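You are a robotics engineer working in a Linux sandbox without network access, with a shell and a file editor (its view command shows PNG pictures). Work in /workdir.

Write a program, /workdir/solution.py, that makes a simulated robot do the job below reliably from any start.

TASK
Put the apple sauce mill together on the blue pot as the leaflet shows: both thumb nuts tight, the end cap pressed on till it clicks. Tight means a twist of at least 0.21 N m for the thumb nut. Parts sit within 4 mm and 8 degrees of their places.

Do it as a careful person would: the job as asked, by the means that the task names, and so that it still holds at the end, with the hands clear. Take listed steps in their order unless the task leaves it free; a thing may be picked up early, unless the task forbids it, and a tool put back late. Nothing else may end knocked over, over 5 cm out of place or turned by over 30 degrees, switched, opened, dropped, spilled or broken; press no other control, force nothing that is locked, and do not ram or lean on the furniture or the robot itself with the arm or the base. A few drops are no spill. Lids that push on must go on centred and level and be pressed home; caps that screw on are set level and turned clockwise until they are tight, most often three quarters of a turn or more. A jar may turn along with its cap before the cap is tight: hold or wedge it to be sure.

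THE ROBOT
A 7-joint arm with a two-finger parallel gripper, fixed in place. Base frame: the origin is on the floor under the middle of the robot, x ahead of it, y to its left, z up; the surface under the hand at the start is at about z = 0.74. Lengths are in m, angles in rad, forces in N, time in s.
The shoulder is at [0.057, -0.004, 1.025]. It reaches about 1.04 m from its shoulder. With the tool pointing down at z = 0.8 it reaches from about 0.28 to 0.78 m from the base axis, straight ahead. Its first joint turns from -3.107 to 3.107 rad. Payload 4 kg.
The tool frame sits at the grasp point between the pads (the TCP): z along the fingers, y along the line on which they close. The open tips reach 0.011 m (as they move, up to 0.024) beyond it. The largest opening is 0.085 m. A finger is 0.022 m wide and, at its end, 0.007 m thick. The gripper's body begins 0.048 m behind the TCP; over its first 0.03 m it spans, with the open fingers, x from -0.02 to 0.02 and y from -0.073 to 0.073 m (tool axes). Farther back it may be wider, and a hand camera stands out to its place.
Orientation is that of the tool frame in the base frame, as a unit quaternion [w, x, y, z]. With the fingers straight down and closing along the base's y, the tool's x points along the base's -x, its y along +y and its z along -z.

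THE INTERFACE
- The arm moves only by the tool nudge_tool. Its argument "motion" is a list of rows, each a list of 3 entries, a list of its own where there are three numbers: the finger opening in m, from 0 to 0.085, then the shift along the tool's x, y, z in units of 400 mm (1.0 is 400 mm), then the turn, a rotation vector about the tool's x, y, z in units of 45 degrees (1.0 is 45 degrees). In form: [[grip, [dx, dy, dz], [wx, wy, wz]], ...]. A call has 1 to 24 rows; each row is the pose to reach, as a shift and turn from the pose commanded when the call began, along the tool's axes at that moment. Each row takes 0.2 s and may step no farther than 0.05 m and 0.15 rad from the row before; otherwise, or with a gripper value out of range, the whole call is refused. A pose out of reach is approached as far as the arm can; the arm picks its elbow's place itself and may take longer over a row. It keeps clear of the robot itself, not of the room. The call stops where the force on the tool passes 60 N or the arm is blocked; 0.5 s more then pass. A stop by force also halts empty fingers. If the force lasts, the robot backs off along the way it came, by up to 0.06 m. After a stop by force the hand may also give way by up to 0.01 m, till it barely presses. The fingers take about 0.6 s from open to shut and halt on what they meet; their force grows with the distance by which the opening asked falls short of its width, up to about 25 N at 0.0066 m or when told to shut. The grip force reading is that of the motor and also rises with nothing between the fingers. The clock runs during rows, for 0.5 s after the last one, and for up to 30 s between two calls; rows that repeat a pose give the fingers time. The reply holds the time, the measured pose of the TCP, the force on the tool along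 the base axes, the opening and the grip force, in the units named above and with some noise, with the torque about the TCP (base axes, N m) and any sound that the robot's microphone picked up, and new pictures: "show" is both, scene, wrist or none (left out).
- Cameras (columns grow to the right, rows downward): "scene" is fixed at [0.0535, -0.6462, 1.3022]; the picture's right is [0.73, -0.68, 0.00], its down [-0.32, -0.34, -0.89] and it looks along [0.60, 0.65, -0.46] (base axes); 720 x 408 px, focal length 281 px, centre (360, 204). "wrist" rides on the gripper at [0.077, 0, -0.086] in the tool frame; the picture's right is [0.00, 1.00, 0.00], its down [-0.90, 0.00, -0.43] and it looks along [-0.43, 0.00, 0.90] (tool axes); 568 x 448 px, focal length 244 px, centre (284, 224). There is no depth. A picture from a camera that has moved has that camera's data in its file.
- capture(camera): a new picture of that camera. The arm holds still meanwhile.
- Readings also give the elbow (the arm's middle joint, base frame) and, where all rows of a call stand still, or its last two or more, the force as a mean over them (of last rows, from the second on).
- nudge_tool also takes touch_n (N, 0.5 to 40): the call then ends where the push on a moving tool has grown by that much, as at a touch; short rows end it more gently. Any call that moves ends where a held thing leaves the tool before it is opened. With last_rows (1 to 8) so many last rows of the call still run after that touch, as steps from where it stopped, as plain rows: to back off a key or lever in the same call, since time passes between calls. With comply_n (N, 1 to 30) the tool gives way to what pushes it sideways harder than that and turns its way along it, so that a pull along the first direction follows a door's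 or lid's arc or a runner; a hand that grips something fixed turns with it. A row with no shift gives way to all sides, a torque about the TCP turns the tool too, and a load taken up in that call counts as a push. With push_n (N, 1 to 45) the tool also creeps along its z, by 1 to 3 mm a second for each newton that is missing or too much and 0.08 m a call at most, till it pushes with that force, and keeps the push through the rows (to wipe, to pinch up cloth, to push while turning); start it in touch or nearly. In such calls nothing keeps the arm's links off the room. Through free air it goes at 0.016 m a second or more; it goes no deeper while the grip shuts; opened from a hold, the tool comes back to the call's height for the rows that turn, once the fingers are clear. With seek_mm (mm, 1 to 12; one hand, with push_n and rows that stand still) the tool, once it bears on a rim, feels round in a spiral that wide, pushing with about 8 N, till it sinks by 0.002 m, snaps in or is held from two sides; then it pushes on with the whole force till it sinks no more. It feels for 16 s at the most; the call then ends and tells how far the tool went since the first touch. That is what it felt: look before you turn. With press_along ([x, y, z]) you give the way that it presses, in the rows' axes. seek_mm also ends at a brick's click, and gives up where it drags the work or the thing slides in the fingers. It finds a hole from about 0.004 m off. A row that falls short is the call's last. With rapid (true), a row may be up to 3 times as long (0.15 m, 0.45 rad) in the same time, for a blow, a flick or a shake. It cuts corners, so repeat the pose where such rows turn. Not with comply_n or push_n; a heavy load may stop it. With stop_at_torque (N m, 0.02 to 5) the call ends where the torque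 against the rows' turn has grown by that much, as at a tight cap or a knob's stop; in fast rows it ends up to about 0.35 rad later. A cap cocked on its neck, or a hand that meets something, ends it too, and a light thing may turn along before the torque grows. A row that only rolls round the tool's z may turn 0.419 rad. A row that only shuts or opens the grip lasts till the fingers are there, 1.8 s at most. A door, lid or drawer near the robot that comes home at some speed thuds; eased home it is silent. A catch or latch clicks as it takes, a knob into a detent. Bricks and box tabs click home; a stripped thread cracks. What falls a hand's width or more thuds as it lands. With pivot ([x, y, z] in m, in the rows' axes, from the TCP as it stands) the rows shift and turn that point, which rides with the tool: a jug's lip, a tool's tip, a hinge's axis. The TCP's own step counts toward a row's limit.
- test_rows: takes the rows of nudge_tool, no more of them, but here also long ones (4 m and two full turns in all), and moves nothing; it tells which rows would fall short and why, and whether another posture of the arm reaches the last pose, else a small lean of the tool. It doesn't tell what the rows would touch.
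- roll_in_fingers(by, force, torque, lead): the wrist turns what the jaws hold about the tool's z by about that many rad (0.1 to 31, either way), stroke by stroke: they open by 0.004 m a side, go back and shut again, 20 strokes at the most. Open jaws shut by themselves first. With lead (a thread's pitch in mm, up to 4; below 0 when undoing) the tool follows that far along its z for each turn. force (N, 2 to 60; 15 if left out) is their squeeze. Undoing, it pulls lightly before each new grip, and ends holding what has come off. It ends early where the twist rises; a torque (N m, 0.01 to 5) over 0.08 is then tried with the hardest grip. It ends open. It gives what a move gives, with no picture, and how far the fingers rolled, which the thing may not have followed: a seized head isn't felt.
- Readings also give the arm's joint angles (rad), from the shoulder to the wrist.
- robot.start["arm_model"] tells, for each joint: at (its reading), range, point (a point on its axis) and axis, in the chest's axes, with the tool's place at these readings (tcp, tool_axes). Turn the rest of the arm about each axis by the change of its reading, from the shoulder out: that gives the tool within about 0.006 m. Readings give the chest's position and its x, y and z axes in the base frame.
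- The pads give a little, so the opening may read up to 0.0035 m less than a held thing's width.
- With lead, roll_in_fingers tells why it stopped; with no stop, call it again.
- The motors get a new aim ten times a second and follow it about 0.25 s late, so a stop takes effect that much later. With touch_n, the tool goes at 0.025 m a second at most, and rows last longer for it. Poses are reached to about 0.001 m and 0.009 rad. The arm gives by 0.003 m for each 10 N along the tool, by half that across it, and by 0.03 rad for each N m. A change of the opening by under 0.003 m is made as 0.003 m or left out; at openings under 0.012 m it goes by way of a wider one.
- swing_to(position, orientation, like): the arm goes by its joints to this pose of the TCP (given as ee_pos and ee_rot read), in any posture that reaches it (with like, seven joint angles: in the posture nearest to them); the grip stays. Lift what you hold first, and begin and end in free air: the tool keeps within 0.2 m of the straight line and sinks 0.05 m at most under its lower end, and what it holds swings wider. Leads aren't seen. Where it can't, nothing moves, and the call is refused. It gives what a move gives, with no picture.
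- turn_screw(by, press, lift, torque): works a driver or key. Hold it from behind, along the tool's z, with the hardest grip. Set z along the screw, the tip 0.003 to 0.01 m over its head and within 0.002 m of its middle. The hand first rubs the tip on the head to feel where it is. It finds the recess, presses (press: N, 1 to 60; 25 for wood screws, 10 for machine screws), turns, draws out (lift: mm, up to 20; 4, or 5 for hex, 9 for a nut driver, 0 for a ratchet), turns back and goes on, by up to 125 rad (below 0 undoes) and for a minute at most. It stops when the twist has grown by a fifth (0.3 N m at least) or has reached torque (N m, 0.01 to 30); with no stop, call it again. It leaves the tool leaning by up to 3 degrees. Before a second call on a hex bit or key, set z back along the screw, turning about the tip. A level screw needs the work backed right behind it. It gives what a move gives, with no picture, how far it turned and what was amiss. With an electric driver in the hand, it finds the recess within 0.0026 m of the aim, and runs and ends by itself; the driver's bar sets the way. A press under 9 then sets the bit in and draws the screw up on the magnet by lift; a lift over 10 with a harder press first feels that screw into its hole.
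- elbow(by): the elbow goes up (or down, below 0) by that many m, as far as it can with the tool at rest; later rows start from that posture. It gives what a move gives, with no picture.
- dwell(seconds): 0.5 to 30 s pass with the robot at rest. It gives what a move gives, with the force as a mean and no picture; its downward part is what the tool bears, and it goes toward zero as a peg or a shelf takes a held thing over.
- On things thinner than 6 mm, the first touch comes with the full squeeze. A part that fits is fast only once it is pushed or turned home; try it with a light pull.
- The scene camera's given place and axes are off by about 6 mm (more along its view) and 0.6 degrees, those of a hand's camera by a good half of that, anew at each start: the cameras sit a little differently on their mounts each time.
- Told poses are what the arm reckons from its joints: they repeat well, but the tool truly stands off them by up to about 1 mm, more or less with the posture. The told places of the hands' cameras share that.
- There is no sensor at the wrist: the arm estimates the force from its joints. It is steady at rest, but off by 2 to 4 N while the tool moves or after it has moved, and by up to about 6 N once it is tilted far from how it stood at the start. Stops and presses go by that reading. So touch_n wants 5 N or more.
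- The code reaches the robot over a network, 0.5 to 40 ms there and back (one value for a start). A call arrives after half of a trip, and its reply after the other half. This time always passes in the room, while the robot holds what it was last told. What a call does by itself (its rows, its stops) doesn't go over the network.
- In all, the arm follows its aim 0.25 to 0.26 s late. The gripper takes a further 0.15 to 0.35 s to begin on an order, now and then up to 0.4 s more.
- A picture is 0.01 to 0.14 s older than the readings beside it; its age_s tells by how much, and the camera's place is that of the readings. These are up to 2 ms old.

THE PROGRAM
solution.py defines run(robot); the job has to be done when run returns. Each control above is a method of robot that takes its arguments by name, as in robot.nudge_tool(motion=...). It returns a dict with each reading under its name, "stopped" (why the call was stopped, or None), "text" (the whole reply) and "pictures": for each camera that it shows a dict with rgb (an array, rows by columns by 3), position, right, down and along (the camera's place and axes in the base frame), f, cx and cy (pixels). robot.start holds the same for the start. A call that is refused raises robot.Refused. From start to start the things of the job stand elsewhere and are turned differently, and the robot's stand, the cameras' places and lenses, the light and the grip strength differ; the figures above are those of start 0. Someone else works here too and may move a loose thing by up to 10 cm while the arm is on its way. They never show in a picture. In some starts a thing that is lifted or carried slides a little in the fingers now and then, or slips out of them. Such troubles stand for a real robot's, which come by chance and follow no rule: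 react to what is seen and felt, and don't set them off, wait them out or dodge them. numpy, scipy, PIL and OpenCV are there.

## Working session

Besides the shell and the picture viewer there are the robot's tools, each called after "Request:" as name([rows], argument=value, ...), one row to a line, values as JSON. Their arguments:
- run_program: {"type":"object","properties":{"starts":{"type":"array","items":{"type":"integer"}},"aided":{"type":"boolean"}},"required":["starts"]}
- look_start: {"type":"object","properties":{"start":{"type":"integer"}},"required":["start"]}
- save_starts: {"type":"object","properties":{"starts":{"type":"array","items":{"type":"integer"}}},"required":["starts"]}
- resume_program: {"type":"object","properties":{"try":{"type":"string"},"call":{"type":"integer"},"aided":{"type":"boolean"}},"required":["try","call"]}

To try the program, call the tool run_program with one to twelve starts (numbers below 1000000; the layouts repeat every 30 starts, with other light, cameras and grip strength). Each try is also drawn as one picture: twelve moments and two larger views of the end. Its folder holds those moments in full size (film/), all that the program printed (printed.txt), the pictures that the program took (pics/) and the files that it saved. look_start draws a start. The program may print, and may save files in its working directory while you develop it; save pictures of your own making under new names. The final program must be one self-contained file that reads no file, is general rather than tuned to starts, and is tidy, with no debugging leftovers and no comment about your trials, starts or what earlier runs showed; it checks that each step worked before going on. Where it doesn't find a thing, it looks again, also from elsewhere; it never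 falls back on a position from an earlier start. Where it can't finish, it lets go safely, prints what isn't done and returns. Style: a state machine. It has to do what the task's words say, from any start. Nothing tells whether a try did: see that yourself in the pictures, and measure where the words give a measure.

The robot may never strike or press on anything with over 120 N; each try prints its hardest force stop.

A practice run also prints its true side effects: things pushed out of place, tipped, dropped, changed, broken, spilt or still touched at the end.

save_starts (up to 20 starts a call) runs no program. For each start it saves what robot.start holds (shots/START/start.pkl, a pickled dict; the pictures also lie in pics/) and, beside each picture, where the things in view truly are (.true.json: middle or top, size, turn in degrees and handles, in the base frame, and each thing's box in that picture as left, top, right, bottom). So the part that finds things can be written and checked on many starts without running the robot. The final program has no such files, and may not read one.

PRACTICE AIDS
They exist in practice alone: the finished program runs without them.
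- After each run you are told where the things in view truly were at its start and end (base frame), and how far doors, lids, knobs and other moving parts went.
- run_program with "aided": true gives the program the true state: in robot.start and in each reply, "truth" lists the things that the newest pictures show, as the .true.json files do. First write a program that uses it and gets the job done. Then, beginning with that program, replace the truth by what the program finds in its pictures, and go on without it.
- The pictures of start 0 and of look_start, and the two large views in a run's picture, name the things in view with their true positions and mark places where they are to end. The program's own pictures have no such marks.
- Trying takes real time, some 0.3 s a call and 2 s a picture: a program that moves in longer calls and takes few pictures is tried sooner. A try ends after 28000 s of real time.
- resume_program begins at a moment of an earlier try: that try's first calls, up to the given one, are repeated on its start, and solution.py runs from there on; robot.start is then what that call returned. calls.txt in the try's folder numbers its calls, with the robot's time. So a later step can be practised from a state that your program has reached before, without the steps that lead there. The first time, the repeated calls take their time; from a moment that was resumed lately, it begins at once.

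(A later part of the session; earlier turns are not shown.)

Request:
run_program(starts=[19,20,22,24,25,26,27,28,29,4])

```text
start 19: the program ran to its end; ended at 507 s after 296 calls; force stops 0; side effects: none; picture: runs/025_start19/film.png
truly, at the start (base frame, m): mill pot middle [0.768, 0.038, 0.813], turned -95.0 degrees; mill hopper middle [0.853, 0.43, 0.773], turned -65.0 degrees; sieve disc middle [0.621, -0.197, 0.75], turned -36.0 degrees; mill rotor middle [0.511, -0.252, 0.787], turned 131.0 degrees; spacer sleeve middle [0.736, 0.246, 0.755], turned 151.0 degrees; bridge bar middle [0.48, 0.137, 0.745], turned -80.0 degrees; mill crank middle [0.451, -0.083, 0.761], turned 107.0 degrees; thumb nut middle [0.606, -0.017, 0.749], turned -110.0 degrees; thumb nut middle [0.586, 0.259, 0.749], turned -143.0 degrees; end cap middle [0.661, -0.309, 0.748], turned 115.0 degrees
truly, at the end (base frame, m): mill pot middle [0.72, 0.014, 0.813], turned -96.0 degrees; mill hopper middle [0.72, 0.014, 0.832], turned -96.0 degrees; sieve disc middle [0.72, 0.014, 0.812], turned -21.0 degrees; mill rotor middle [0.721, 0.014, 0.855], turned 84.0 degrees; spacer sleeve middle [0.721, 0.013, 0.849], turned 138.0 degrees; bridge bar middle [0.721, 0.014, 0.87], turned -96.0 degrees; mill crank middle [0.724, 0.048, 0.899], turned 84.0 degrees; thumb nut middle [0.71, -0.09, 0.89], turned -140.0 degrees; thumb nut middle [0.73, 0.117, 0.89], turned -159.0 degrees; end cap middle [0.721, 0.015, 0.901], turned 145.0 degrees; rotor rest middle [0.765, -0.155, 0.756], turned -90.0 degrees; apple sauce mill leaflet middle [0.98, 0.012, 0.873], turned -89.0 degrees; topping spoon middle [0.825, -0.34, 0.809], turned -90.0 degrees; topping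 spoon middle [0.825, -0.39, 0.809], turned -90.0 degrees
grasp: stopped in row 6: the held thing left the tool; the commanded pose is now the measured one
the mill is together, both nuts are tight and the cap has clicked

start 20: the program ran to its end; ended at 604 s after 348 calls; force stops 0; side effects: none; picture: runs/025_start20/film.png
truly, at the start (base frame, m): mill pot middle [0.633, 0.062, 0.813], turned -95.0 degrees; mill hopper middle [0.637, 0.317, 0.773], turned 4.0 degrees; sieve disc middle [0.553, -0.146, 0.75], turned -88.0 degrees; mill rotor middle [0.443, -0.268, 0.787], turned 160.0 degrees; spacer sleeve middle [0.455, 0.381, 0.755], turned -21.0 degrees; bridge bar middle [0.397, -0.003, 0.745], turned -33.0 degrees; mill crank middle [0.618, -0.289, 0.761], turned 138.0 degrees; thumb nut middle [0.403, 0.426, 0.749], turned 21.0 degrees; thumb nut middle [0.429, 0.22, 0.749], turned 102.0 degrees; end cap middle [0.448, -0.126, 0.748], turned -124.0 degrees; caddy deck middle [0.565, -0.508, 0.754], turned -90.0 degrees; topping spoon middle [0.725, -0.34, 0.809], turned -90.0 degrees; rotor rest middle [0.665, -0.155, 0.756], turned -90.0 degrees; topping spoon middle [0.725, -0.39, 0.809], turned -90.0 degrees
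truly, at the end (base frame, m): mill pot middle [0.633, 0.062, 0.813], turned -95.0 degrees; mill hopper middle [0.634, 0.062, 0.832], turned -94.0 degrees; sieve disc middle [0.633, 0.062, 0.812], turned -66.0 degrees; mill rotor middle [0.633, 0.062, 0.855], turned -95.0 degrees; spacer sleeve middle [0.633, 0.062, 0.849], turned -61.0 degrees; bridge bar middle [0.633, 0.062, 0.87], turned -94.0 degrees; mill crank middle [0.636, 0.097, 0.899], turned 86.0 degrees; thumb nut middle [0.625, -0.042, 0.89], turned -27.0 degrees; thumb nut middle [0.641, 0.165, 0.89], turned 91.0 degrees; end cap middle [0.634, 0.063, 0.901], turned -105.0 degrees; rotor rest middle [0.665, -0.155, 0.756], turned -90.0 degrees; apple sauce mill leaflet middle [0.884, 0.073, 0.873], turned -92.0 degrees; topping spoon middle [0.725, -0.34, 0.809], turned -90.0 degrees; topping spoon middle [0.725, -0.39, 0.809], turned -90.0 degrees; topping spoon middle [0.725, -0.44, 0.809], turned -90.0 degrees
carry: stopped in row 7: the held thing left the tool; the commanded pose is now the measured one
grasp: stopped in row 4: the held thing left the tool; the commanded pose is now the measured one
the mill is together, both nuts are tight and the cap has clicked

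start 22: the program ran to its end; ended at 1306 s after 690 calls; force stops 0; side effects: none; picture: runs/025_start22/film.png
truly, at the start (base frame, m): mill pot middle [0.74, 0.101, 0.813], turned -93.0 degrees; mill hopper middle [0.725, 0.375, 0.773], turned -90.0 degrees; sieve disc middle [0.626, -0.123, 0.75], turned -111.0 degrees; mill rotor middle [0.567, 0.084, 0.781], turned 110.0 degrees; spacer sleeve middle [0.496, 0.244, 0.755], turned -49.0 degrees; bridge bar middle [0.465, -0.04, 0.745], turned -120.0 degrees; mill crank middle [0.754, -0.211, 0.761], turned -131.0 degrees; thumb nut middle [0.565, 0.389, 0.749], turned -151.0 degrees; thumb nut middle [0.844, 0.261, 0.749], turned -43.0 degrees; end cap middle [0.558, -0.303, 0.748], turned -74.0 degrees
truly, at the end (base frame, m): mill pot middle [0.706, 0.083, 0.813], turned -95.0 degrees; mill hopper middle [0.706, 0.082, 0.832], turned -95.0 degrees; sieve disc middle [0.706, 0.083, 0.812], turned -90.0 degrees; mill rotor middle [0.567, 0.084, 0.781], turned 110.0 degrees; spacer sleeve middle [0.496, 0.244, 0.755], turned -49.0 degrees; bridge bar middle [0.465, -0.04, 0.745], turned -120.0 degrees; mill crank middle [0.754, -0.211, 0.761], turned -131.0 degrees; thumb nut middle [0.565, 0.389, 0.749], turned -151.0 degrees; thumb nut middle [0.844, 0.261, 0.749], turned -43.0 degrees; end cap middle [0.558, -0.303, 0.748], turned -74.0 degrees; rotor rest middle [0.765, -0.105, 0.756], turned -90.0 degrees
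approach: the rotor is not where it was
approach: the rotor is not where it was
grasp: the rotor does not sit in the fingers as it should
approach: the rotor is not where it was
approach: the rotor is not where it was
approach: the rotor is not where it was
approach: the rotor is not where it was
grasp: the rotor does not sit in the fingers as it should
grasp: the rotor does not sit in the fingers as it should
approach: the rotor is not where it was
approach: the rotor is not where it was
approach: the rotor is not where it was
approach: the rotor is not where it was
grasp: the rotor does not sit in the fingers as it should
approach: the rotor is not where it was
approach: the rotor is not where it was
not done: fit the rotor, fit the sleeve, fit the bar, fit the first nut, fit the second nut, fit the crank, fi

start 24: the program ran to its end; ended at 498 s after 333 calls; force stops 0; side effects: none; picture: runs/025_start24/film.png
truly, at the start (base frame, m): mill pot middle [0.644, 0.01, 0.813], turned -99.0 degrees; mill hopper middle [0.642, 0.337, 0.773], turned 78.0 degrees; sieve disc middle [0.495, -0.218, 0.75], turned -90.0 degrees; mill rotor middle [0.39, -0.216, 0.787], turned -38.0 degrees; spacer sleeve middle [0.323, 0.219, 0.755], turned -105.0 degrees; bridge bar middle [0.496, -0.012, 0.745], turned -102.0 degrees; mill crank middle [0.57, -0.366, 0.761], turned 32.0 degrees; thumb nut middle [0.446, 0.151, 0.749], turned 66.0 degrees; thumb nut middle [0.366, 0.099, 0.749], turned 9.0 degrees; end cap middle [0.385, -0.025, 0.748], turned 97.0 degrees; rotor rest middle [0.665, -0.205, 0.756], turned -90.0 degrees
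truly, at the end (base frame, m): mill pot middle [0.644, 0.01, 0.813], turned -99.0 degrees; mill hopper middle [0.644, 0.011, 0.832], turned 81.0 degrees; sieve disc middle [0.645, 0.013, 0.812], turned -14.0 degrees; mill rotor middle [0.645, 0.013, 0.854], turned 81.0 degrees; spacer sleeve middle [0.644, 0.013, 0.849], turned -141.0 degrees; bridge bar middle [0.674, 0.006, 0.87], turned -99.0 degrees; mill crank middle [0.57, -0.366, 0.761], turned 32.0 degrees; thumb nut middle [0.446, 0.151, 0.749], turned 66.0 degrees; thumb nut middle [0.366, 0.099, 0.749], turned 9.0 degrees; end cap middle [0.385, -0.025, 0.748], turned 97.0 degrees; apple sauce mill leaflet middle [0.882, 0.083, 0.873], turned -90.0 degrees; rotor rest middle [0.665, -0.205, 0.756], turned -90.0 degrees; topping spoon middle [0.725, -0.39, 0.809], turned -90.0 degrees
seat: the bar does not go in
seat: the mill is not where it was
seat: the mill is not where it was
seat: the mill is not where it was
seat: the mill is not where it was
seat: the mill is not where it was
not done: fit the bar, fit the first nut, fit the second nut, fit the crank, fit the cap

start 25: the program ran to its end; ended at 416 s after 249 calls; force stops 0; side effects: none; picture: runs/025_start25/film.png
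truly, at the start (base frame, m): mill pot middle [0.652, 0.066, 0.813], turned -115.0 degrees; mill hopper middle [0.664, 0.395, 0.773], turned 91.0 degrees; sieve disc middle [0.521, -0.149, 0.75], turned -179.0 degrees; mill rotor middle [0.658, -0.166, 0.801], turned -122.0 degrees; spacer sleeve middle [0.468, 0.267, 0.755], turned 104.0 degrees; bridge bar middle [0.402, 0.046, 0.745], turned 94.0 degrees; mill crank middle [0.466, -0.284, 0.761], turned -107.0 degrees; thumb nut middle [0.39, 0.374, 0.749], turned -8.0 degrees; thumb nut middle [0.485, 0.052, 0.749], turned -125.0 degrees; end cap middle [0.709, -0.264, 0.748], turned -115.0 degrees; rotor rest middle [0.628, -0.169, 0.756], turned -95.0 degrees; topping spoon middle [0.725, -0.34, 0.809], turned -90.0 degrees; topping spoon middle [0.725, -0.39, 0.809], turned -90.0 degrees; topping spoon middle [0.725, -0.44, 0.809], turned -90.0 degrees; caddy deck middle [0.565, -0.508, 0.754], turned -90.0 degrees; spoon block middle [0.725, -0.445, 0.755], turned -90.0 degrees
truly, at the end (base frame, m): mill pot middle [0.652, 0.065, 0.813], turned -115.0 degrees; mill hopper middle [0.652, 0.065, 0.832], turned 65.0 degrees; sieve disc middle [0.653, 0.066, 0.812], turned -173.0 degrees; mill rotor middle [0.653, 0.065, 0.855], turned -115.0 degrees; spacer sleeve middle [0.653, 0.066, 0.849], turned 80.0 degrees; bridge bar middle [0.653, 0.066, 0.87], turned 65.0 degrees; mill crank middle [0.638, 0.034, 0.899], turned -115.0 degrees; thumb nut middle [0.696, 0.16, 0.89], turned -38.0 degrees; thumb nut middle [0.608, -0.029, 0.89], turned -109.0 degrees; end cap middle [0.652, 0.065, 0.901], turned -81.0 degrees; rotor rest middle [0.628, -0.169, 0.756], turned -95.0 degrees; apple sauce mill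 leaflet middle [0.894, 0.05, 0.873], turned -90.0 degrees; topping spoon middle [0.725, -0.34, 0.809], turned -90.0 degrees; topping spoon middle [0.725, -0.39, 0.809], turned -90.0 degrees; topping spoon middle [0.725, -0.44, 0.809], turned -90.0 degrees
the mill is together, both nuts are tight and the cap has clicked

start 26: the program ran to its end; ended at 468 s after 291 calls; force stops 0; side effects: none; picture: runs/025_start26/film.png
truly, at the start (base frame, m): mill pot middle [0.651, 0.051, 0.813], turned -89.0 degrees; mill hopper middle [0.631, 0.361, 0.773], turned -103.0 degrees; sieve disc middle [0.432, -0.068, 0.75], turned 155.0 degrees; mill rotor middle [0.403, -0.199, 0.787], turned -93.0 degrees; spacer sleeve middle [0.465, 0.167, 0.755], turned -129.0 degrees; bridge bar middle [0.357, 0.128, 0.745], turned 57.0 degrees; mill crank middle [0.547, -0.221, 0.761], turned 18.0 degrees; thumb nut middle [0.358, 0.269, 0.749], turned 83.0 degrees; thumb nut middle [0.457, 0.439, 0.749], turned -20.0 degrees
truly, at the end (base frame, m): mill pot middle [0.652, 0.051, 0.813], turned -89.0 degrees; mill hopper middle [0.652, 0.051, 0.832], turned -89.0 degrees; sieve disc middle [0.652, 0.052, 0.812], turned -177.0 degrees; mill rotor middle [0.652, 0.053, 0.855], turned -89.0 degrees; bridge bar middle [0.653, 0.052, 0.87], turned 91.0 degrees; mill crank middle [0.652, 0.087, 0.899], turned 91.0 degrees; thumb nut middle [0.65, 0.155, 0.89], turned 63.0 degrees; thumb nut middle [0.653, -0.053, 0.89], turned -70.0 degrees; end cap middle [0.652, 0.053, 0.901], turned -33.0 degrees; rotor rest middle [0.665, -0.155, 0.756], turned -90.0 degrees; apple sauce mill leaflet middle [0.893, 0.086, 0.873], turned -89.0 degrees; topping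 spoon middle [0.725, -0.34, 0.809], turned -90.0 degrees; topping spoon middle [0.725, -0.39, 0.809], turned -90.0 degrees; topping spoon middle [0.725, -0.44, 0.809], turned -90.0 degrees
carry: stopped in row 7: the held thing left the tool; the commanded pose is now the measured one
the mill is together, both nuts are tight and the cap has clicked

start 27: the program ran to its end; ended at 412 s after 270 calls; force stops 0; side effects: none; picture: runs/025_start27/film.png
truly, at the start (base frame, m): mill pot middle [0.398, 0.09, 0.813], turned -10.0 degrees; mill hopper middle [0.695, 0.383, 0.773], turned 8.0 degrees; sieve disc middle [0.448, -0.178, 0.75], turned -20.0 degrees; mill rotor middle [0.503, -0.191, 0.787], turned 116.0 degrees; spacer sleeve middle [0.532, 0.452, 0.755], turned -118.0 degrees; bridge bar middle [0.451, -0.059, 0.745], turned -8.0 degrees; mill crank middle [0.752, 0.1, 0.761], turned -42.0 degrees; thumb nut middle [0.564, 0.21, 0.749], turned 22.0 degrees; thumb nut middle [0.378, 0.23, 0.749], turned -94.0 degrees; end cap middle [0.638, -0.004, 0.748], turned -41.0 degrees
truly, at the end (base frame, m): mill pot middle [0.398, 0.091, 0.813], turned -10.0 degrees; mill hopper middle [0.398, 0.091, 0.832], turned -10.0 degrees; sieve disc middle [0.398, 0.091, 0.812], turned 41.0 degrees; mill rotor middle [0.399, 0.091, 0.855], turned 169.0 degrees; spacer sleeve middle [0.399, 0.091, 0.849], turned -148.0 degrees; bridge bar middle [0.398, 0.091, 0.87], turned -10.0 degrees; mill crank middle [0.433, 0.085, 0.899], turned -10.0 degrees; thumb nut middle [0.295, 0.109, 0.89], turned 16.0 degrees; thumb nut middle [0.5, 0.072, 0.89], turned -148.0 degrees; end cap middle [0.4, 0.091, 0.901], turned -26.0 degrees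; rotor rest middle [0.715, -0.055, 0.756], turned -90.0 degrees; topping spoon middle [0.775, -0.24, 0.809], turned -90.0 degrees; topping spoon middle [0.775, -0.29, 0.809], turned -90.0 degrees; topping spoon middle [0.775, -0.34, 0.809], turned -90.0 degrees; spoon block middle [0.775, -0.345, 0.755], turned -90.0 degrees; topping spoon middle [0.775, -0.39, 0.809], turned -90.0 degrees
the mill is together, both nuts are tight and the cap has clicked

start 28: the program ran to its end; ended at 462 s after 276 calls; force stops 0; side effects: none; picture: runs/025_start28/film.png
truly, at the start (base frame, m): mill pot middle [0.773, 0.02, 0.813], turned -88.0 degrees; mill hopper middle [0.793, 0.372, 0.773], turned -87.0 degrees; sieve disc middle [0.6, -0.262, 0.75], turned -62.0 degrees; mill rotor middle [0.534, -0.083, 0.787], turned -143.0 degrees; bridge bar middle [0.649, 0.043, 0.745], turned -85.0 degrees; mill crank middle [0.733, -0.256, 0.761], turned -27.0 degrees; thumb nut middle [0.486, 0.151, 0.749], turned -160.0 degrees; thumb nut middle [0.553, 0.141, 0.749], turned -124.0 degrees; end cap middle [0.701, -0.135, 0.748], turned -163.0 degrees
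truly, at the end (base frame, m): mill pot middle [0.725, -0.01, 0.813], turned -92.0 degrees; mill hopper middle [0.725, -0.011, 0.832], turned -92.0 degrees; sieve disc middle [0.725, -0.011, 0.812], turned -35.0 degrees; mill rotor middle [0.725, -0.012, 0.855], turned -92.0 degrees; spacer sleeve middle [0.726, -0.012, 0.849], turned 129.0 degrees; bridge bar middle [0.726, -0.011, 0.87], turned -92.0 degrees; mill crank middle [0.725, -0.046, 0.899], turned -91.0 degrees; thumb nut middle [0.722, -0.114, 0.89], turned 159.0 degrees; thumb nut middle [0.727, 0.094, 0.89], turned -130.0 degrees; end cap middle [0.725, -0.012, 0.901], turned 173.0 degrees; rotor rest middle [0.815, -0.155, 0.756], turned -90.0 degrees; topping spoon middle [0.875, -0.34, 0.809], turned -90.0 degrees; apple sauce mill leaflet middle [1.031, 0.016, 0.873], turned -91.0 degrees
the mill is together, both nuts are tight and the cap has clicked

start 29: the program ran to its end; ended at 527 s after 328 calls; force stops 0; side effects: none; picture: runs/025_start29/film.png
truly, at the start (base frame, m): mill pot middle [0.74, 0.073, 0.813], turned 100.0 degrees; mill hopper middle [0.765, 0.394, 0.773], turned -90.0 degrees; sieve disc middle [0.697, -0.143, 0.75], turned -150.0 degrees; mill rotor middle [0.597, 0.103, 0.787], turned -96.0 degrees; spacer sleeve middle [0.614, 0.278, 0.755], turned -118.0 degrees; bridge bar middle [0.436, 0.243, 0.745], turned -114.0 degrees; mill crank middle [0.453, -0.171, 0.761], turned 19.0 degrees; thumb nut middle [0.555, -0.158, 0.749], turned -2.0 degrees; end cap middle [0.718, -0.277, 0.748], turned -120.0 degrees
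truly, at the end (base frame, m): mill pot middle [0.718, 0.068, 0.813], turned 104.0 degrees; mill hopper middle [0.718, 0.068, 0.832], turned -76.0 degrees; sieve disc middle [0.719, 0.069, 0.812], turned -138.0 degrees; mill rotor middle [0.719, 0.07, 0.855], turned -76.0 degrees; spacer sleeve middle [0.719, 0.069, 0.849], turned -140.0 degrees; bridge bar middle [0.719, 0.069, 0.87], turned -76.0 degrees; mill crank middle [0.711, 0.103, 0.899], turned 103.0 degrees; thumb nut middle [0.743, -0.033, 0.89], turned 10.0 degrees; thumb nut middle [0.693, 0.169, 0.89], turned -157.0 degrees; end cap middle [0.719, 0.07, 0.901], turned -84.0 degrees; rotor rest middle [0.815, -0.155, 0.756], turned -90.0 degrees; topping spoon middle [0.875, -0.34, 0.809], turned -90.0 degrees
approach: the sleeve is not where it was
the mill is together, both nuts are tight and the cap has clicked

start 4: the program ran to its end; ended at 1006 s after 658 calls; force stops 0; side effects: none; picture: runs/025_start4/film.png
truly, at the start (base frame, m): mill pot middle [0.711, 0.232, 0.813], turned 98.0 degrees; mill hopper middle [0.725, 0.511, 0.773], turned -84.0 degrees; sieve disc middle [0.502, -0.049, 0.75], turned -120.0 degrees; mill rotor middle [0.554, -0.065, 0.781], turned 87.0 degrees; spacer sleeve middle [0.487, 0.528, 0.755], turned 126.0 degrees; bridge bar middle [0.515, 0.282, 0.745], turned -110.0 degrees; mill crank middle [0.571, -0.175, 0.761], turned 167.0 degrees; thumb nut middle [0.841, 0.312, 0.749], turned 128.0 degrees; thumb nut middle [0.594, 0.466, 0.749], turned 174.0 degrees; end cap middle [0.606, -0.01, 0.748], turned 21.0 degrees
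truly, at the end (base frame, m): mill pot middle [0.682, 0.208, 0.813], turned 96.0 degrees; mill hopper middle [0.682, 0.207, 0.832], turned -84.0 degrees; sieve disc middle [0.682, 0.208, 0.812], turned -131.0 degrees; mill rotor middle [0.682, 0.208, 0.854], turned 96.0 degrees; spacer sleeve middle [0.682, 0.208, 0.849], turned 91.0 degrees; bridge bar middle [0.681, 0.208, 0.87], turned -83.0 degrees; mill crank middle [0.571, -0.175, 0.761], turned 167.0 degrees; thumb nut middle [0.594, 0.466, 0.749], turned 174.0 degrees; end cap middle [0.606, -0.01, 0.748], turned 21.0 degrees; rotor rest middle [0.765, -0.005, 0.756], turned -90.0 degrees
approach: the first nut is not where it was
no way to take the first nut
no way to take the first nut
no way to take the first nut
no way to take the first nut
no way to take the first nut
no way to take the first nut
no way to take the first nut
no way to take the first nut
no way to take the first nut
survey: the mill is not to be seen
survey: the mill is not to be seen
survey: the mill is not to be seen
survey: the mill is not to be seen
not done: fit the first nut, fit the second nut, fit the crank, fit the cap
```

```bash
cd /workdir && wc -l src/*.py && ls runs | tail -15
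```

```text
  200 src/10_geometry.py
  183 src/20_models.py
  156 src/30_vision.py
  265 src/35_finder.py
  133 src/40_hand.py
  451 src/50_planner.py
  549 src/60_job.py
 1937 total
024_start17
024_start18
024_start19
024_start20
024_start21
025_start19
025_start20
025_start22
025_start24
025_start25
025_start26
025_start27
025_start28
025_start29
025_start4
```

```bash
cd /workdir && cat src/60_job.py
```

```text
# ---------------------------------------------------------------- the job

AREA = ((0.2, 1.0), (-0.7, 0.7))
SEARCH_ORDER = ("pot", "hopper", "bar", "sleeve", "cap", "first nut", "second nut", "crank", "rotor", "disc")
SURE, LIKELY, FAINT = 0.45, 0.33, 0.15
TRIAL_OFFSETS = MM * np.array([(0, 0, 0), (0, 0, 0), (0, 0, 1.4), (0, 0, -1.4), (0.9, 0, 0), (-0.9, 0, 0), (0, 0.9, 0),
                               (0, -0.9, 0), (1.4, 1.4, 0), (-1.4, -1.4, 0), (1.4, -1.4, 0), (-1.4, 1.4, 0)])
LEDGES = (0.035, 0.065, 0.085, 0.105, 0.13)
MIRAGE = lathe([(0, -25), (35, -25), (35, 25), (0, 25)], 12, 10)
TWIST = 0.36
NUT_HOME = TABLE + 0.135


def station(reach, side, z, turn, tilt):
    return tool_at((SHOULDER[0] + reach * np.cos(side), reach * np.sin(side), z), side + turn, tilt)


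def stations_over(at, z):
    reach, side = min(radius(at), 0.62), bearing(at)
    return [station(reach, side, z + up, turn, 0) for turn, up in ((1.9, 0), (0.65, 0.03), (-0.65, 0), (-1.9, 0.03))]


FIRST_STATIONS = [station(reach, side, 1.0, turn, tilt) for reach, side, turn, tilt in (
    (0.40, 0.42, 0, 0.05), (0.40, -0.55, 0, 0.05), (0.58, -0.5, 0, 0.35), (0.58, -0.1, 0, 0.35), (0.58, 0.3, 0, 0.35),
    (0.52, 0.32, 0.9, 0.55))]
MORE_STATIONS = [station(reach, side, 0.99, turn, tilt) for reach, side, turn, tilt in (
    (0.45, 0.6, 0.4, 0.3), (0.66, 0.55, 0, 0.4), (0.74, 0.3, 0, 0.45), (0.74, 0.0, 0, 0.45), (0.74, -0.3, 0, 0.45),
    (0.66, -0.65, 0, 0.4), (0.45, -0.7, -0.4, 0.3), (0.42, 0.0, 0, 0.2))]


class Trouble(Exception):
    """A step did not go as planned."""


class Job:
    """The state machine. Each state is a method that returns the next state, or None at the end."""

    def __init__(self, robot):
        self.robot = robot
        self.hand = Hand(robot)
        self.world = World(self.hand.tool)
        self.calibrated = False
        self.doubtful = []
        self.dropped = set()
        self.mirages = []
        self.move = None
        self.origin = None
        self.taken = self.held = None
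        self.loose_nuts = []
        self.cap_loose = False
        self.snaps = 0
        self.tries = Counter()

    def run(self):
        state = self.survey
        while state:
            try:
                state = state()
            except (Trouble, self.robot.Refused) as trouble:
                print(f"{state.__name__}: {trouble}")
                state = self.recover if state != self.give_up else None

    def count(self, what, limit):
        """Counts one more try at something; False once there have been too many."""
        self.tries[what] += 1
        return self.tries[what] <= limit

    # ------------------------------------------------------------ moving

    def go(self, goal, **options):
        """Goes straight to a pose; a second call makes up for what a load that has gone leaves over."""
        for _ in range(2):
            if not self.hand.line(goal, **options):
                raise Trouble(self.hand.stopped)
            if distance(self.hand.tool, goal) < 0.005:
                return

    def cross(self, goal):
        """Goes over the top of whatever stands between, to a pose above goal."""
        hand, holding = self.hand, self.held is not None
        balls = hand_balls(max(hand.width, hand.grip))
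        if holding:
            balls = np.vstack([balls, load_balls(kind_of(self.move.name), self.held)])
        room = self.world.room([self.move.name] if holding else [])
        ends = room.route(hand.tool, hand.joints, goal, balls)
        if ends is None:
            raise Trouble("no free way")
        if distance(hand.tool, ends[0]) > 0.002 or (not holding and abs(hand.width - hand.grip) > 0.003):
            self.go(ends[0], step=0.025, rest=0)
        postures, gap = room.swings(hand.joints, posture_over(goal, ends[1], hand.joints), balls)
        if gap < 0:
            raise Trouble("no room to swing")
        for T, joints in zip([*map(tool_for, postures[:-1]), ends[1]], postures):
            if not hand.swing(T, joints):
                raise Trouble(hand.stopped)

    def travel(self, goal):
        self.cross(goal)
        self.go(goal, step=0.02, rest=2)

    def tour(self, stations):
        """Pictures from those stations that can be reached safely."""
        views, room = [], self.world.room()
        self.hand.grip = 0.085
        for T in stations:
            if joints_for(T) is not None and min(room.gaps([T], hand_balls(0.085))) > 0:
                self.travel(T)
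                views.append(self.hand.look())
        return views

    # ------------------------------------------------------------ finding

    def survey(self):
        """Looks over the table and finds all that is not yet fitted."""
        world = self.world
        if not self.count(("survey", len(world.fitted)), 14):
            return self.give_up
        views = self.tour(FIRST_STATIONS)
        if not self.calibrated:
            views += self.calibrate(views)
        self.locate(views, SURE)
        if "pot" in world.poses and self.dropped - set(world.poses):
            self.look_into_mill(self.dropped - set(world.poses))
        if len(world.poses) < len(SEARCH_ORDER):
            views += self.tour(MORE_STATIONS)
            self.locate(views, LIKELY)
        if len(world.poses) < len(SEARCH_ORDER):
            self.mirages.clear()
        if not len(world.clutter):
            world.clutter = clutter_in(views, AREA)
        return self.choose

    def look_into_mill(self, names):
        """Searches in and on the mill for parts that were dropped."""
        world = self.world
        pot = world.poses["pot"]
        views = self.tour(stations_over(pot[:3, 3], 0.97))
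        for view in views:
            for name in set(world.fitted) & {"first nut", "second nut"}:
                view.hide(SHAPES["nut"], world.poses[name])
        for name in names:
            T, sure = search_on(views, KINDS[kind_of(name)], pot[:3, 3], LEDGES, apply(pot, world.mill().triangles))
            if sure > LIKELY:
                world.poses[name] = T

    def calibrate(self, views):
        """Finds the camera's true place on the hand from pictures of the pot and the bar; gives the new pictures."""
        more = []
        pot, sure = search(views, KINDS["pot"], AREA)
        if sure < FAINT or self.tries["recover"]:
            more = self.tour(MORE_STATIONS)
            pot, sure = search(views + more, KINDS["pot"], AREA)
        if sure < FAINT:
            raise Trouble("the pot is not to be seen")
        self.world.poses["pot"] = pot
        self.world.mark_out()
        more += self.tour(stations_over(pot[:3, 3], 0.94))
        bar, sure = search(views + more, KINDS["bar"], AREA)
        things = [(SHAPES["pot"], pot)] + [(SHAPES["bar"], bar)] * (sure > FAINT)
        self.hand.mount, share = calibrated(views + more, things)
        if share < SURE:
            self.hand.mount = np.eye(4)
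            raise Trouble("the pictures do not agree")
        self.calibrated = True
        return more

    def locate(self, views, enough):
        """Confirms the known parts in these pictures, then searches for the others."""
        world = self.world
        for view in views:
            view.remount(self.hand.mount)
        if world.fitted:
            self.locate_mill(views)
        for searching in (False, True):
            for view in views:
                for at in self.mirages * searching:
                    view.hide(MIRAGE, pose(at))
            for name in SEARCH_ORDER:
                kind = KINDS[kind_of(name)]
                if name in world.fitted or (name == "pot" and world.fitted) or searching == (name in world.poses):
                    continue
                if searching:
                    T, sure = self.seek(views, name)
                else:
                    T, sure = confirmed(views, kind, world.poses.pop(name), reaches=WIDE)
                if sure < (enough if searching else LIKELY):
                    continue
                world.poses[name] = T
                if searching and name != "pot" and (self.move or name == "hopper" or sure < SURE or lean_of(T) > 1):
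                    self.doubtful.append(name)
                for view in views if name != "disc" else ():
                    view.hide(kind.shape, T)
        if world.poses and self.move is None:
            world.mark_out()

    def seek(self, views, name):
        """Searches the table for a part: standing, unless it is not found so, falls over easily or was dropped."""
        kind = KINDS[kind_of(name)]
        found = (None, 0.0) if name == "rotor" or name in self.dropped else search(views, kind, AREA)
        return found if certainty(found) > SURE or name == "pot" else search_any_way(views, kind, AREA)

    def locate_mill(self, views):
        """Confirms the mill in these pictures, or finds it anew by its hopper."""
        world = self.world
        pot, share = self.mill_pose(views)
        if share < LIKELY:
            hopper, sure = search(views, KINDS["hopper"], AREA, [shift(z=world.poses["hopper"][2, 3])])
            if sure > FAINT:
                turn = wrap(yaw_of(hopper) - yaw_of(pot), np.pi)
                found = self.mill_pose(views, moved(pot, (hopper - pot)[:3, 3] * [1, 1, 0], turn * UP))
                pot, share = max((pot, share), found, key=certainty)
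        if share < LIKELY:
            raise Trouble("the mill is not to be seen")
        world.move_mill(pot)
        for view in views:
            view.hide(world.mill(), pot)

    def examine(self):
        """Looks at a part from close by and from several sides, to tell how it lies."""
        world, name = self.world, self.doubtful.pop()
        if name not in world.poses:
            return self.choose
        kind, T = KINDS[kind_of(name)], world.poses[name]
        middle = apply(T, kind.middle)
        views = self.tour(world.room([name]).stations_round(middle, kind.size))
        if len(views) < 2:
            return self.choose
        area = [(c - 0.4 * kind.size - 0.012, c + 0.4 * kind.size + 0.012) for c in apply(T, kind.spots[0])[:2]]
        T, sure = search_any_way(views, kind, area, confirmed(views, kind, T))
        if sure < LIKELY:
            del world.poses[name]
            self.mirages.append(middle)
            return self.survey
        world.poses[name] = T
        return self.choose

    def mill_pose(self, views, pot=None, **options):
        """The pot's pose from the edges of the mill as far as it is built, and the share of them that are met.

        One picture tells little of the mill's turn, so it counts as turned only where that fits clearly better.
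        """
        shape, pot = self.world.mill(), self.world.poses["pot"] if pot is None else pot

        def placed(x):
            return moved(pot, (*x[:2], 0), x[2] * UP)

        def fit(spread, reaches):
            x, share, _ = adjust(lambda x: [(v, shape, inv(v.camera) @ placed(x), options) for v in views], spread, reaches)
            return placed(x), share

        steady, free = fit((0.0008, 0.0008, 1e-5), WIDE[2:]), fit((0.004, 0.004, 0.04), (9,) + WIDE)
        return free if free[1] > steady[1] + (0.05 if len(views) == 1 else 0) else steady

    # ------------------------------------------------------------ deciding

    def choose(self):
        world = self.world
        if self.doubtful:
            return self.examine
        if self.loose_nuts:
            return self.tighten
        if self.cap_loose:
            return self.press
        if not world.pending():
            return self.finish
        if "pot" not in world.poses or world.pending()[0] not in world.poses:
            return self.survey
        self.move = world.next_move()
        if self.move is None:
            print(f"no way to take the {world.pending()[0]}")
            return self.survey
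        return self.approach if self.count(("take", self.move.name), 16) else self.give_up

    # ------------------------------------------------------------ taking

    def approach(self):
        """Goes in to the part, looking at it twice on the way."""
        hand, world, name, hold = self.hand, self.world, self.move.name, self.move.hold
        kind = KINDS[kind_of(name)]
        T = planned = world.poses[name]
        hand.grip = hold.opening
        self.travel(drawn_back(T @ hold.tool, way_in(T @ hold.tool)))
        views = []
        cover = apply(world.poses["pot"], world.mill().triangles) if name != "pot" else None
        for back in (0.045, 0.0):
            views.append(hand.look())
            T, sure = confirmed(views if freedom(kind, T).all() else views[-1:], kind, T, reaches=WIDE, cover=cover)
            if sure < LIKELY * 0.8:
                del world.poses[name]
                raise Trouble(f"the {name} is not where it was")
            world.poses[name] = T
            if distance(T @ hold.tool, planned @ hold.tool) > 0.008:
                return self.choose
            if back:
                self.go(drawn_back(T @ hold.tool, back), step=0.02, rest=2)
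        self.go(T @ hold.tool, step=0.005, rest=2, touch_n=10)
        return self.grasp

    def grasp(self):
        hand, name, hold = self.hand, self.move.name, self.move.hold
        hand.set_grip(0.0)
        if not self.gripping():
            raise Trouble(f"the fingers missed the {name}")
        self.origin = self.world.poses[name]
        if self.move.purpose == "drag":
            return self.drag
        self.taken = self.held = inv(hold.tool)
        self.go(drawn_back(hand.tool, 0.04), step=0.012, rest=2)
        self.check_hold(hand.look())
        return self.carry

    def gripping(self):
        width = self.move.hold.width
        return max(width - 0.004, 0.001) < self.hand.width < width + 0.004

    def measure_hold(self, view):
        """Finds how the part sits in the fingers now; False if the picture does not tell."""
        name = self.move.name
        if not self.gripping():
            raise Trouble(f"the {name} has left the fingers")
        held, share = held_pose(view, KINDS[kind_of(name)], self.taken)
        if share < 0.3:
            return False
        self.held = held
        if distance(held, self.taken) > 0.004 or np.linalg.norm(turn_between(held, self.taken)) > 0.1:
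            self.taken = held
        return True

    def check_hold(self, view):
        if not self.measure_hold(view):
            raise Trouble(f"the {self.move.name} does not sit in the fingers as it should")

    def drag(self):
        """Pulls the pot over the table."""
        hand, world = self.hand, self.world
        by = (self.move.goal - self.origin)[:3, 3]
        start = hand.tool
        hand.line(moved(start, by), step=0.006, rest=2)
        world.poses["pot"] = moved(world.poses["pot"], (hand.tool - start)[:3, 3] * [1, 1, 0])
        self.let_go()
        world.poses["pot"], sure = confirmed([hand.look()], KINDS["pot"], world.poses["pot"], spread=0.006, reaches=(12, 8) + WIDE)
        return self.choose if sure > SURE else self.survey

    def let_go(self):
        self.held = None
        self.hand.set_grip(self.move.hold.opening)
        self.go(drawn_back(self.hand.tool, 0.055), step=0.015, rest=2)

    # ------------------------------------------------------------ placing

    def entry(self):
        return MM * SEATS[kind_of(self.move.name)][1] if self.move.purpose == "fit" else 0.012

    def tool_goal(self, above, aside=(0, 0, 0)):
        """The tool's pose with the part above its goal; aside shifts the part in x and y, and its ends round."""
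        turn = aside[2] / KINDS[kind_of(self.move.name)].size
        return moved(self.move.goal, (*aside[:2], above), turn * UP) @ inv(self.held)

    def carry(self):
        self.cross(self.tool_goal(self.entry() + 0.012))
        self.go(self.hand.tool, rest=1)
        return self.seat if self.move.purpose == "fit" else self.set_down

    def set_down(self):
        """Lowers the part onto the table till it touches, lets go and checks how it stands."""
        hand, world, name = self.hand, self.world, self.move.name
        measured = self.measure_hold(hand.look())
        self.go(self.tool_goal(0.02 if measured else 0.045), step=0.02)
        hand.line(self.tool_goal(-0.007), step=0.003, rest=2, touch_n=6)
        T = moved(self.move.goal, (hand.tool @ self.held - self.move.goal)[:3, 3] * [1, 1, 0])
        world.poses[name] = T
        world.parked.add(name)
        self.let_go()
        world.poses[name], sure = confirmed([hand.look()], KINDS[kind_of(name)], T, reaches=WIDE)
        if sure < SURE or lean_of(T) > 1:
            self.doubtful.append(name)
        return self.choose

    def line_up(self):
        """Measures the held part and the mill in one picture, and moves the goal with the mill."""
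        hand, world = self.hand, self.world
        view = hand.look()
        self.check_hold(view)
        cover = apply(hand.tool @ self.held, SHAPES[kind_of(self.move.name)].triangles)
        pot, share = self.mill_pose([view], cover=cover)
        if share < 0.25:
            raise Trouble("the mill is not where it was")
        self.move = self.move._replace(goal=pot @ inv(world.poses["pot"]) @ self.move.goal)
        world.move_mill(pot)

    def seat(self):
        """Lowers the part into its seat till it touches; where it stays high, tries again a little aside."""
        hand, entry = self.hand, self.entry()
        self.snaps = hand.snaps
        self.line_up()
        for aside in TRIAL_OFFSETS:
            self.go(self.tool_goal(entry + 0.006, aside), step=0.012, rest=2)
            self.line_up()
            self.go(self.tool_goal(entry + 0.002, aside), rest=1)
            touched = not hand.line(self.tool_goal(-0.007, aside), step=0.004, rest=2, touch_n=6)
            if not self.gripping():
                raise Trouble(f"the {self.move.name} has left the fingers")
            if touched and (hand.tool @ self.held - self.move.goal)[2, 3] < min(0.5 * entry + 0.0005, 0.0045):
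                return self.release
        self.go(self.tool_goal(entry + 0.012), step=0.008)
        raise Trouble(f"the {self.move.name} does not go in")

    def release(self):
        """Lets go of the seated part and checks that it has stayed there, from more sides if need be."""
        world, name = self.world, self.move.name
        world.poses[name] = self.move.goal
        self.let_go()
        T = self.in_seat([self.hand.look()], name)
        if T is None:
            T = self.in_seat(self.tour(self.stations_at(name)), name)
        if T is None:
            del world.poses[name]
            raise Trouble(f"the {name} is not in its seat")
        world.poses[name] = T
        world.fitted.append(name)
        print(f"the {name} is in place")
        if kind_of(name) == "nut":
            self.loose_nuts.append(name)
        self.cap_loose = name == "cap"
        return self.choose

    def stations_at(self, name):
        kind = KINDS[kind_of(name)]
        return self.world.room([name]).stations_round(apply(self.world.poses[name], kind.middle), kind.size)

    def in_seat(self, views, name):
        """The pose of a part on the mill as the pictures show it; None if it is not seen where it belongs."""
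        world, kind = self.world, KINDS[kind_of(name)]
        seat = world.poses[name]
        cover = np.vstack([apply(world.poses[other], SHAPES[kind_of(other)].triangles)
                           for other in ["pot", *world.fitted] if other != name])
        T, share = fitted(views, kind, seat, 0.0015, (1, 1, 0, 0, 0, kind.period > 0), WIDE, cover=cover) if views else (seat, 0)
        return T if share > 0.3 and distance(T, seat) < 0.004 else None

    # ------------------------------------------------------------ making fast

    def upright_over(self, name, height, opening):
        """Brings the upright hand over a fitted part; gives the tool's pose with the TCP height above its foot."""
        world = self.world
        at = world.poses[name][:3, 3] + height * UP
        room = world.room([name])
        options = [tool_at(at, bearing(at) + a) for a in (0, 0.4, -0.4, 0.8, -0.8, 1.2, -1.2)]
        A = min(options, key=lambda T: effort(T) + room.crowding([T], hand_balls(opening)))
        self.hand.grip = opening
        self.travel(lifted(A, 0.03))
        pot, share = self.mill_pose([self.hand.look()])
        if share < 0.25:
            raise Trouble("the mill is not where it was")
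        A = pot @ inv(world.poses["pot"]) @ A
        world.move_mill(pot)
        return A

    def tighten(self):
        """Runs a nut down its stud, and twists till a fresh grip turns it no farther."""
        hand, world, name = self.hand, self.world, self.loose_nuts[0]
        if not self.count(("tighten", name), 4):
            return self.give_up
        self.go(self.upright_over(name, NUT_GRIP, 0.04), step=0.005, rest=2, touch_n=10)
        tight = False
        for _ in range(7):
            rolled, resisted = hand.roll(TWIST)
            world.poses[name] = lifted(world.poses[name], -min(MM * rolled / (2 * np.pi), world.poses[name][2, 3] - NUT_HOME))
            tight = resisted and rolled < 0.3
            if tight or (hand.stopped and not resisted):
                break
        hand.set_grip(0.04)
        self.go(lifted(hand.tool, 0.04), step=0.015, rest=2)
        if not tight:
            raise Trouble(f"the {name} has not come tight")
        print(f"the {name} is tight")
        self.loose_nuts.pop(0)
        return self.choose

    def press(self):
        """Presses the cap with the shut finger tips till it clicks: first by force, then deeper by position."""
        hand = self.hand
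        if not self.count("press", 3):
            return self.give_up
        A = self.upright_over("cap", 0.016 + tip_of(0), 0.0)
        self.go(lifted(A, 0.008), step=0.01)
        if not hand.line(lifted(A, -0.006), step=0.003, rest=0, touch_n=6):
            touch = hand.tool
            if hand.snaps == self.snaps:
                hand.rows([touch] * 15, push_n=45)
            if hand.snaps == self.snaps:
                self.go(lifted(touch, 0.004))
                hand.line(lifted(touch, -0.018), step=0.001, rest=3)
        self.go(lifted(A, 0.04), step=0.015, rest=2)
        if hand.snaps == self.snaps:
            raise Trouble("the cap has not clicked")
        self.cap_loose = False
        return self.choose

    # ------------------------------------------------------------ ending

    def recover(self):
        """Gets the hand free and empty after trouble, and looks again."""
        hand, world = self.hand, self.world
        if not self.count("recover", 40):
            return self.give_up
        if self.held is not None and self.gripping():
            if not self.count(("put back", self.move.name), 5):
                return self.give_up
            self.move = self.move._replace(goal=self.origin, purpose="park")
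            return self.carry
        if self.held is not None:
            world.poses.pop(self.move.name, None)
            world.parked.discard(self.move.name)
            self.dropped.add(self.move.name)
        self.withdraw()
        return self.survey

    def withdraw(self):
        """Opens the fingers and draws them back, if they are down among things."""
        hand = self.hand
        self.held = None
        if hand.tool[2, 3] < TABLE + 0.22:
            hand.set_grip(max(hand.grip, min(hand.width + 0.016, 0.085)))
            hand.line(drawn_back(hand.tool, 0.07), step=0.01)

    def finish(self):
        """Takes the hand clear and looks the mill over."""
        views = self.tour(self.stations_at("bar"))
        self.travel(FIRST_STATIONS[3])
        unseen = [name for name in STEPS[4:] if self.in_seat(views, name) is None]
        if unseen:
            print("not seen in place at the end: " + ", ".join(unseen))
        else:
            print("the mill is together, both nuts are tight and the cap has clicked")

    def give_up(self):
        """Tells what is not done, sets down what is held and takes the hand clear."""
        hand = self.hand
        undone = [f"fit the {name}" for name in self.world.pending()] + [f"tighten the {name}" for name in self.loose_nuts]
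        print("not done: " + (", ".join(undone + ["press the cap on"] * self.cap_loose) or "a last look at the mill"))
        if self.held is not None and self.gripping():
            hand.line(lifted(hand.tool, TABLE - hand.tool[2, 3]), step=0.005, touch_n=8)
        self.withdraw()


def run(robot):
    Job(robot).run()
```

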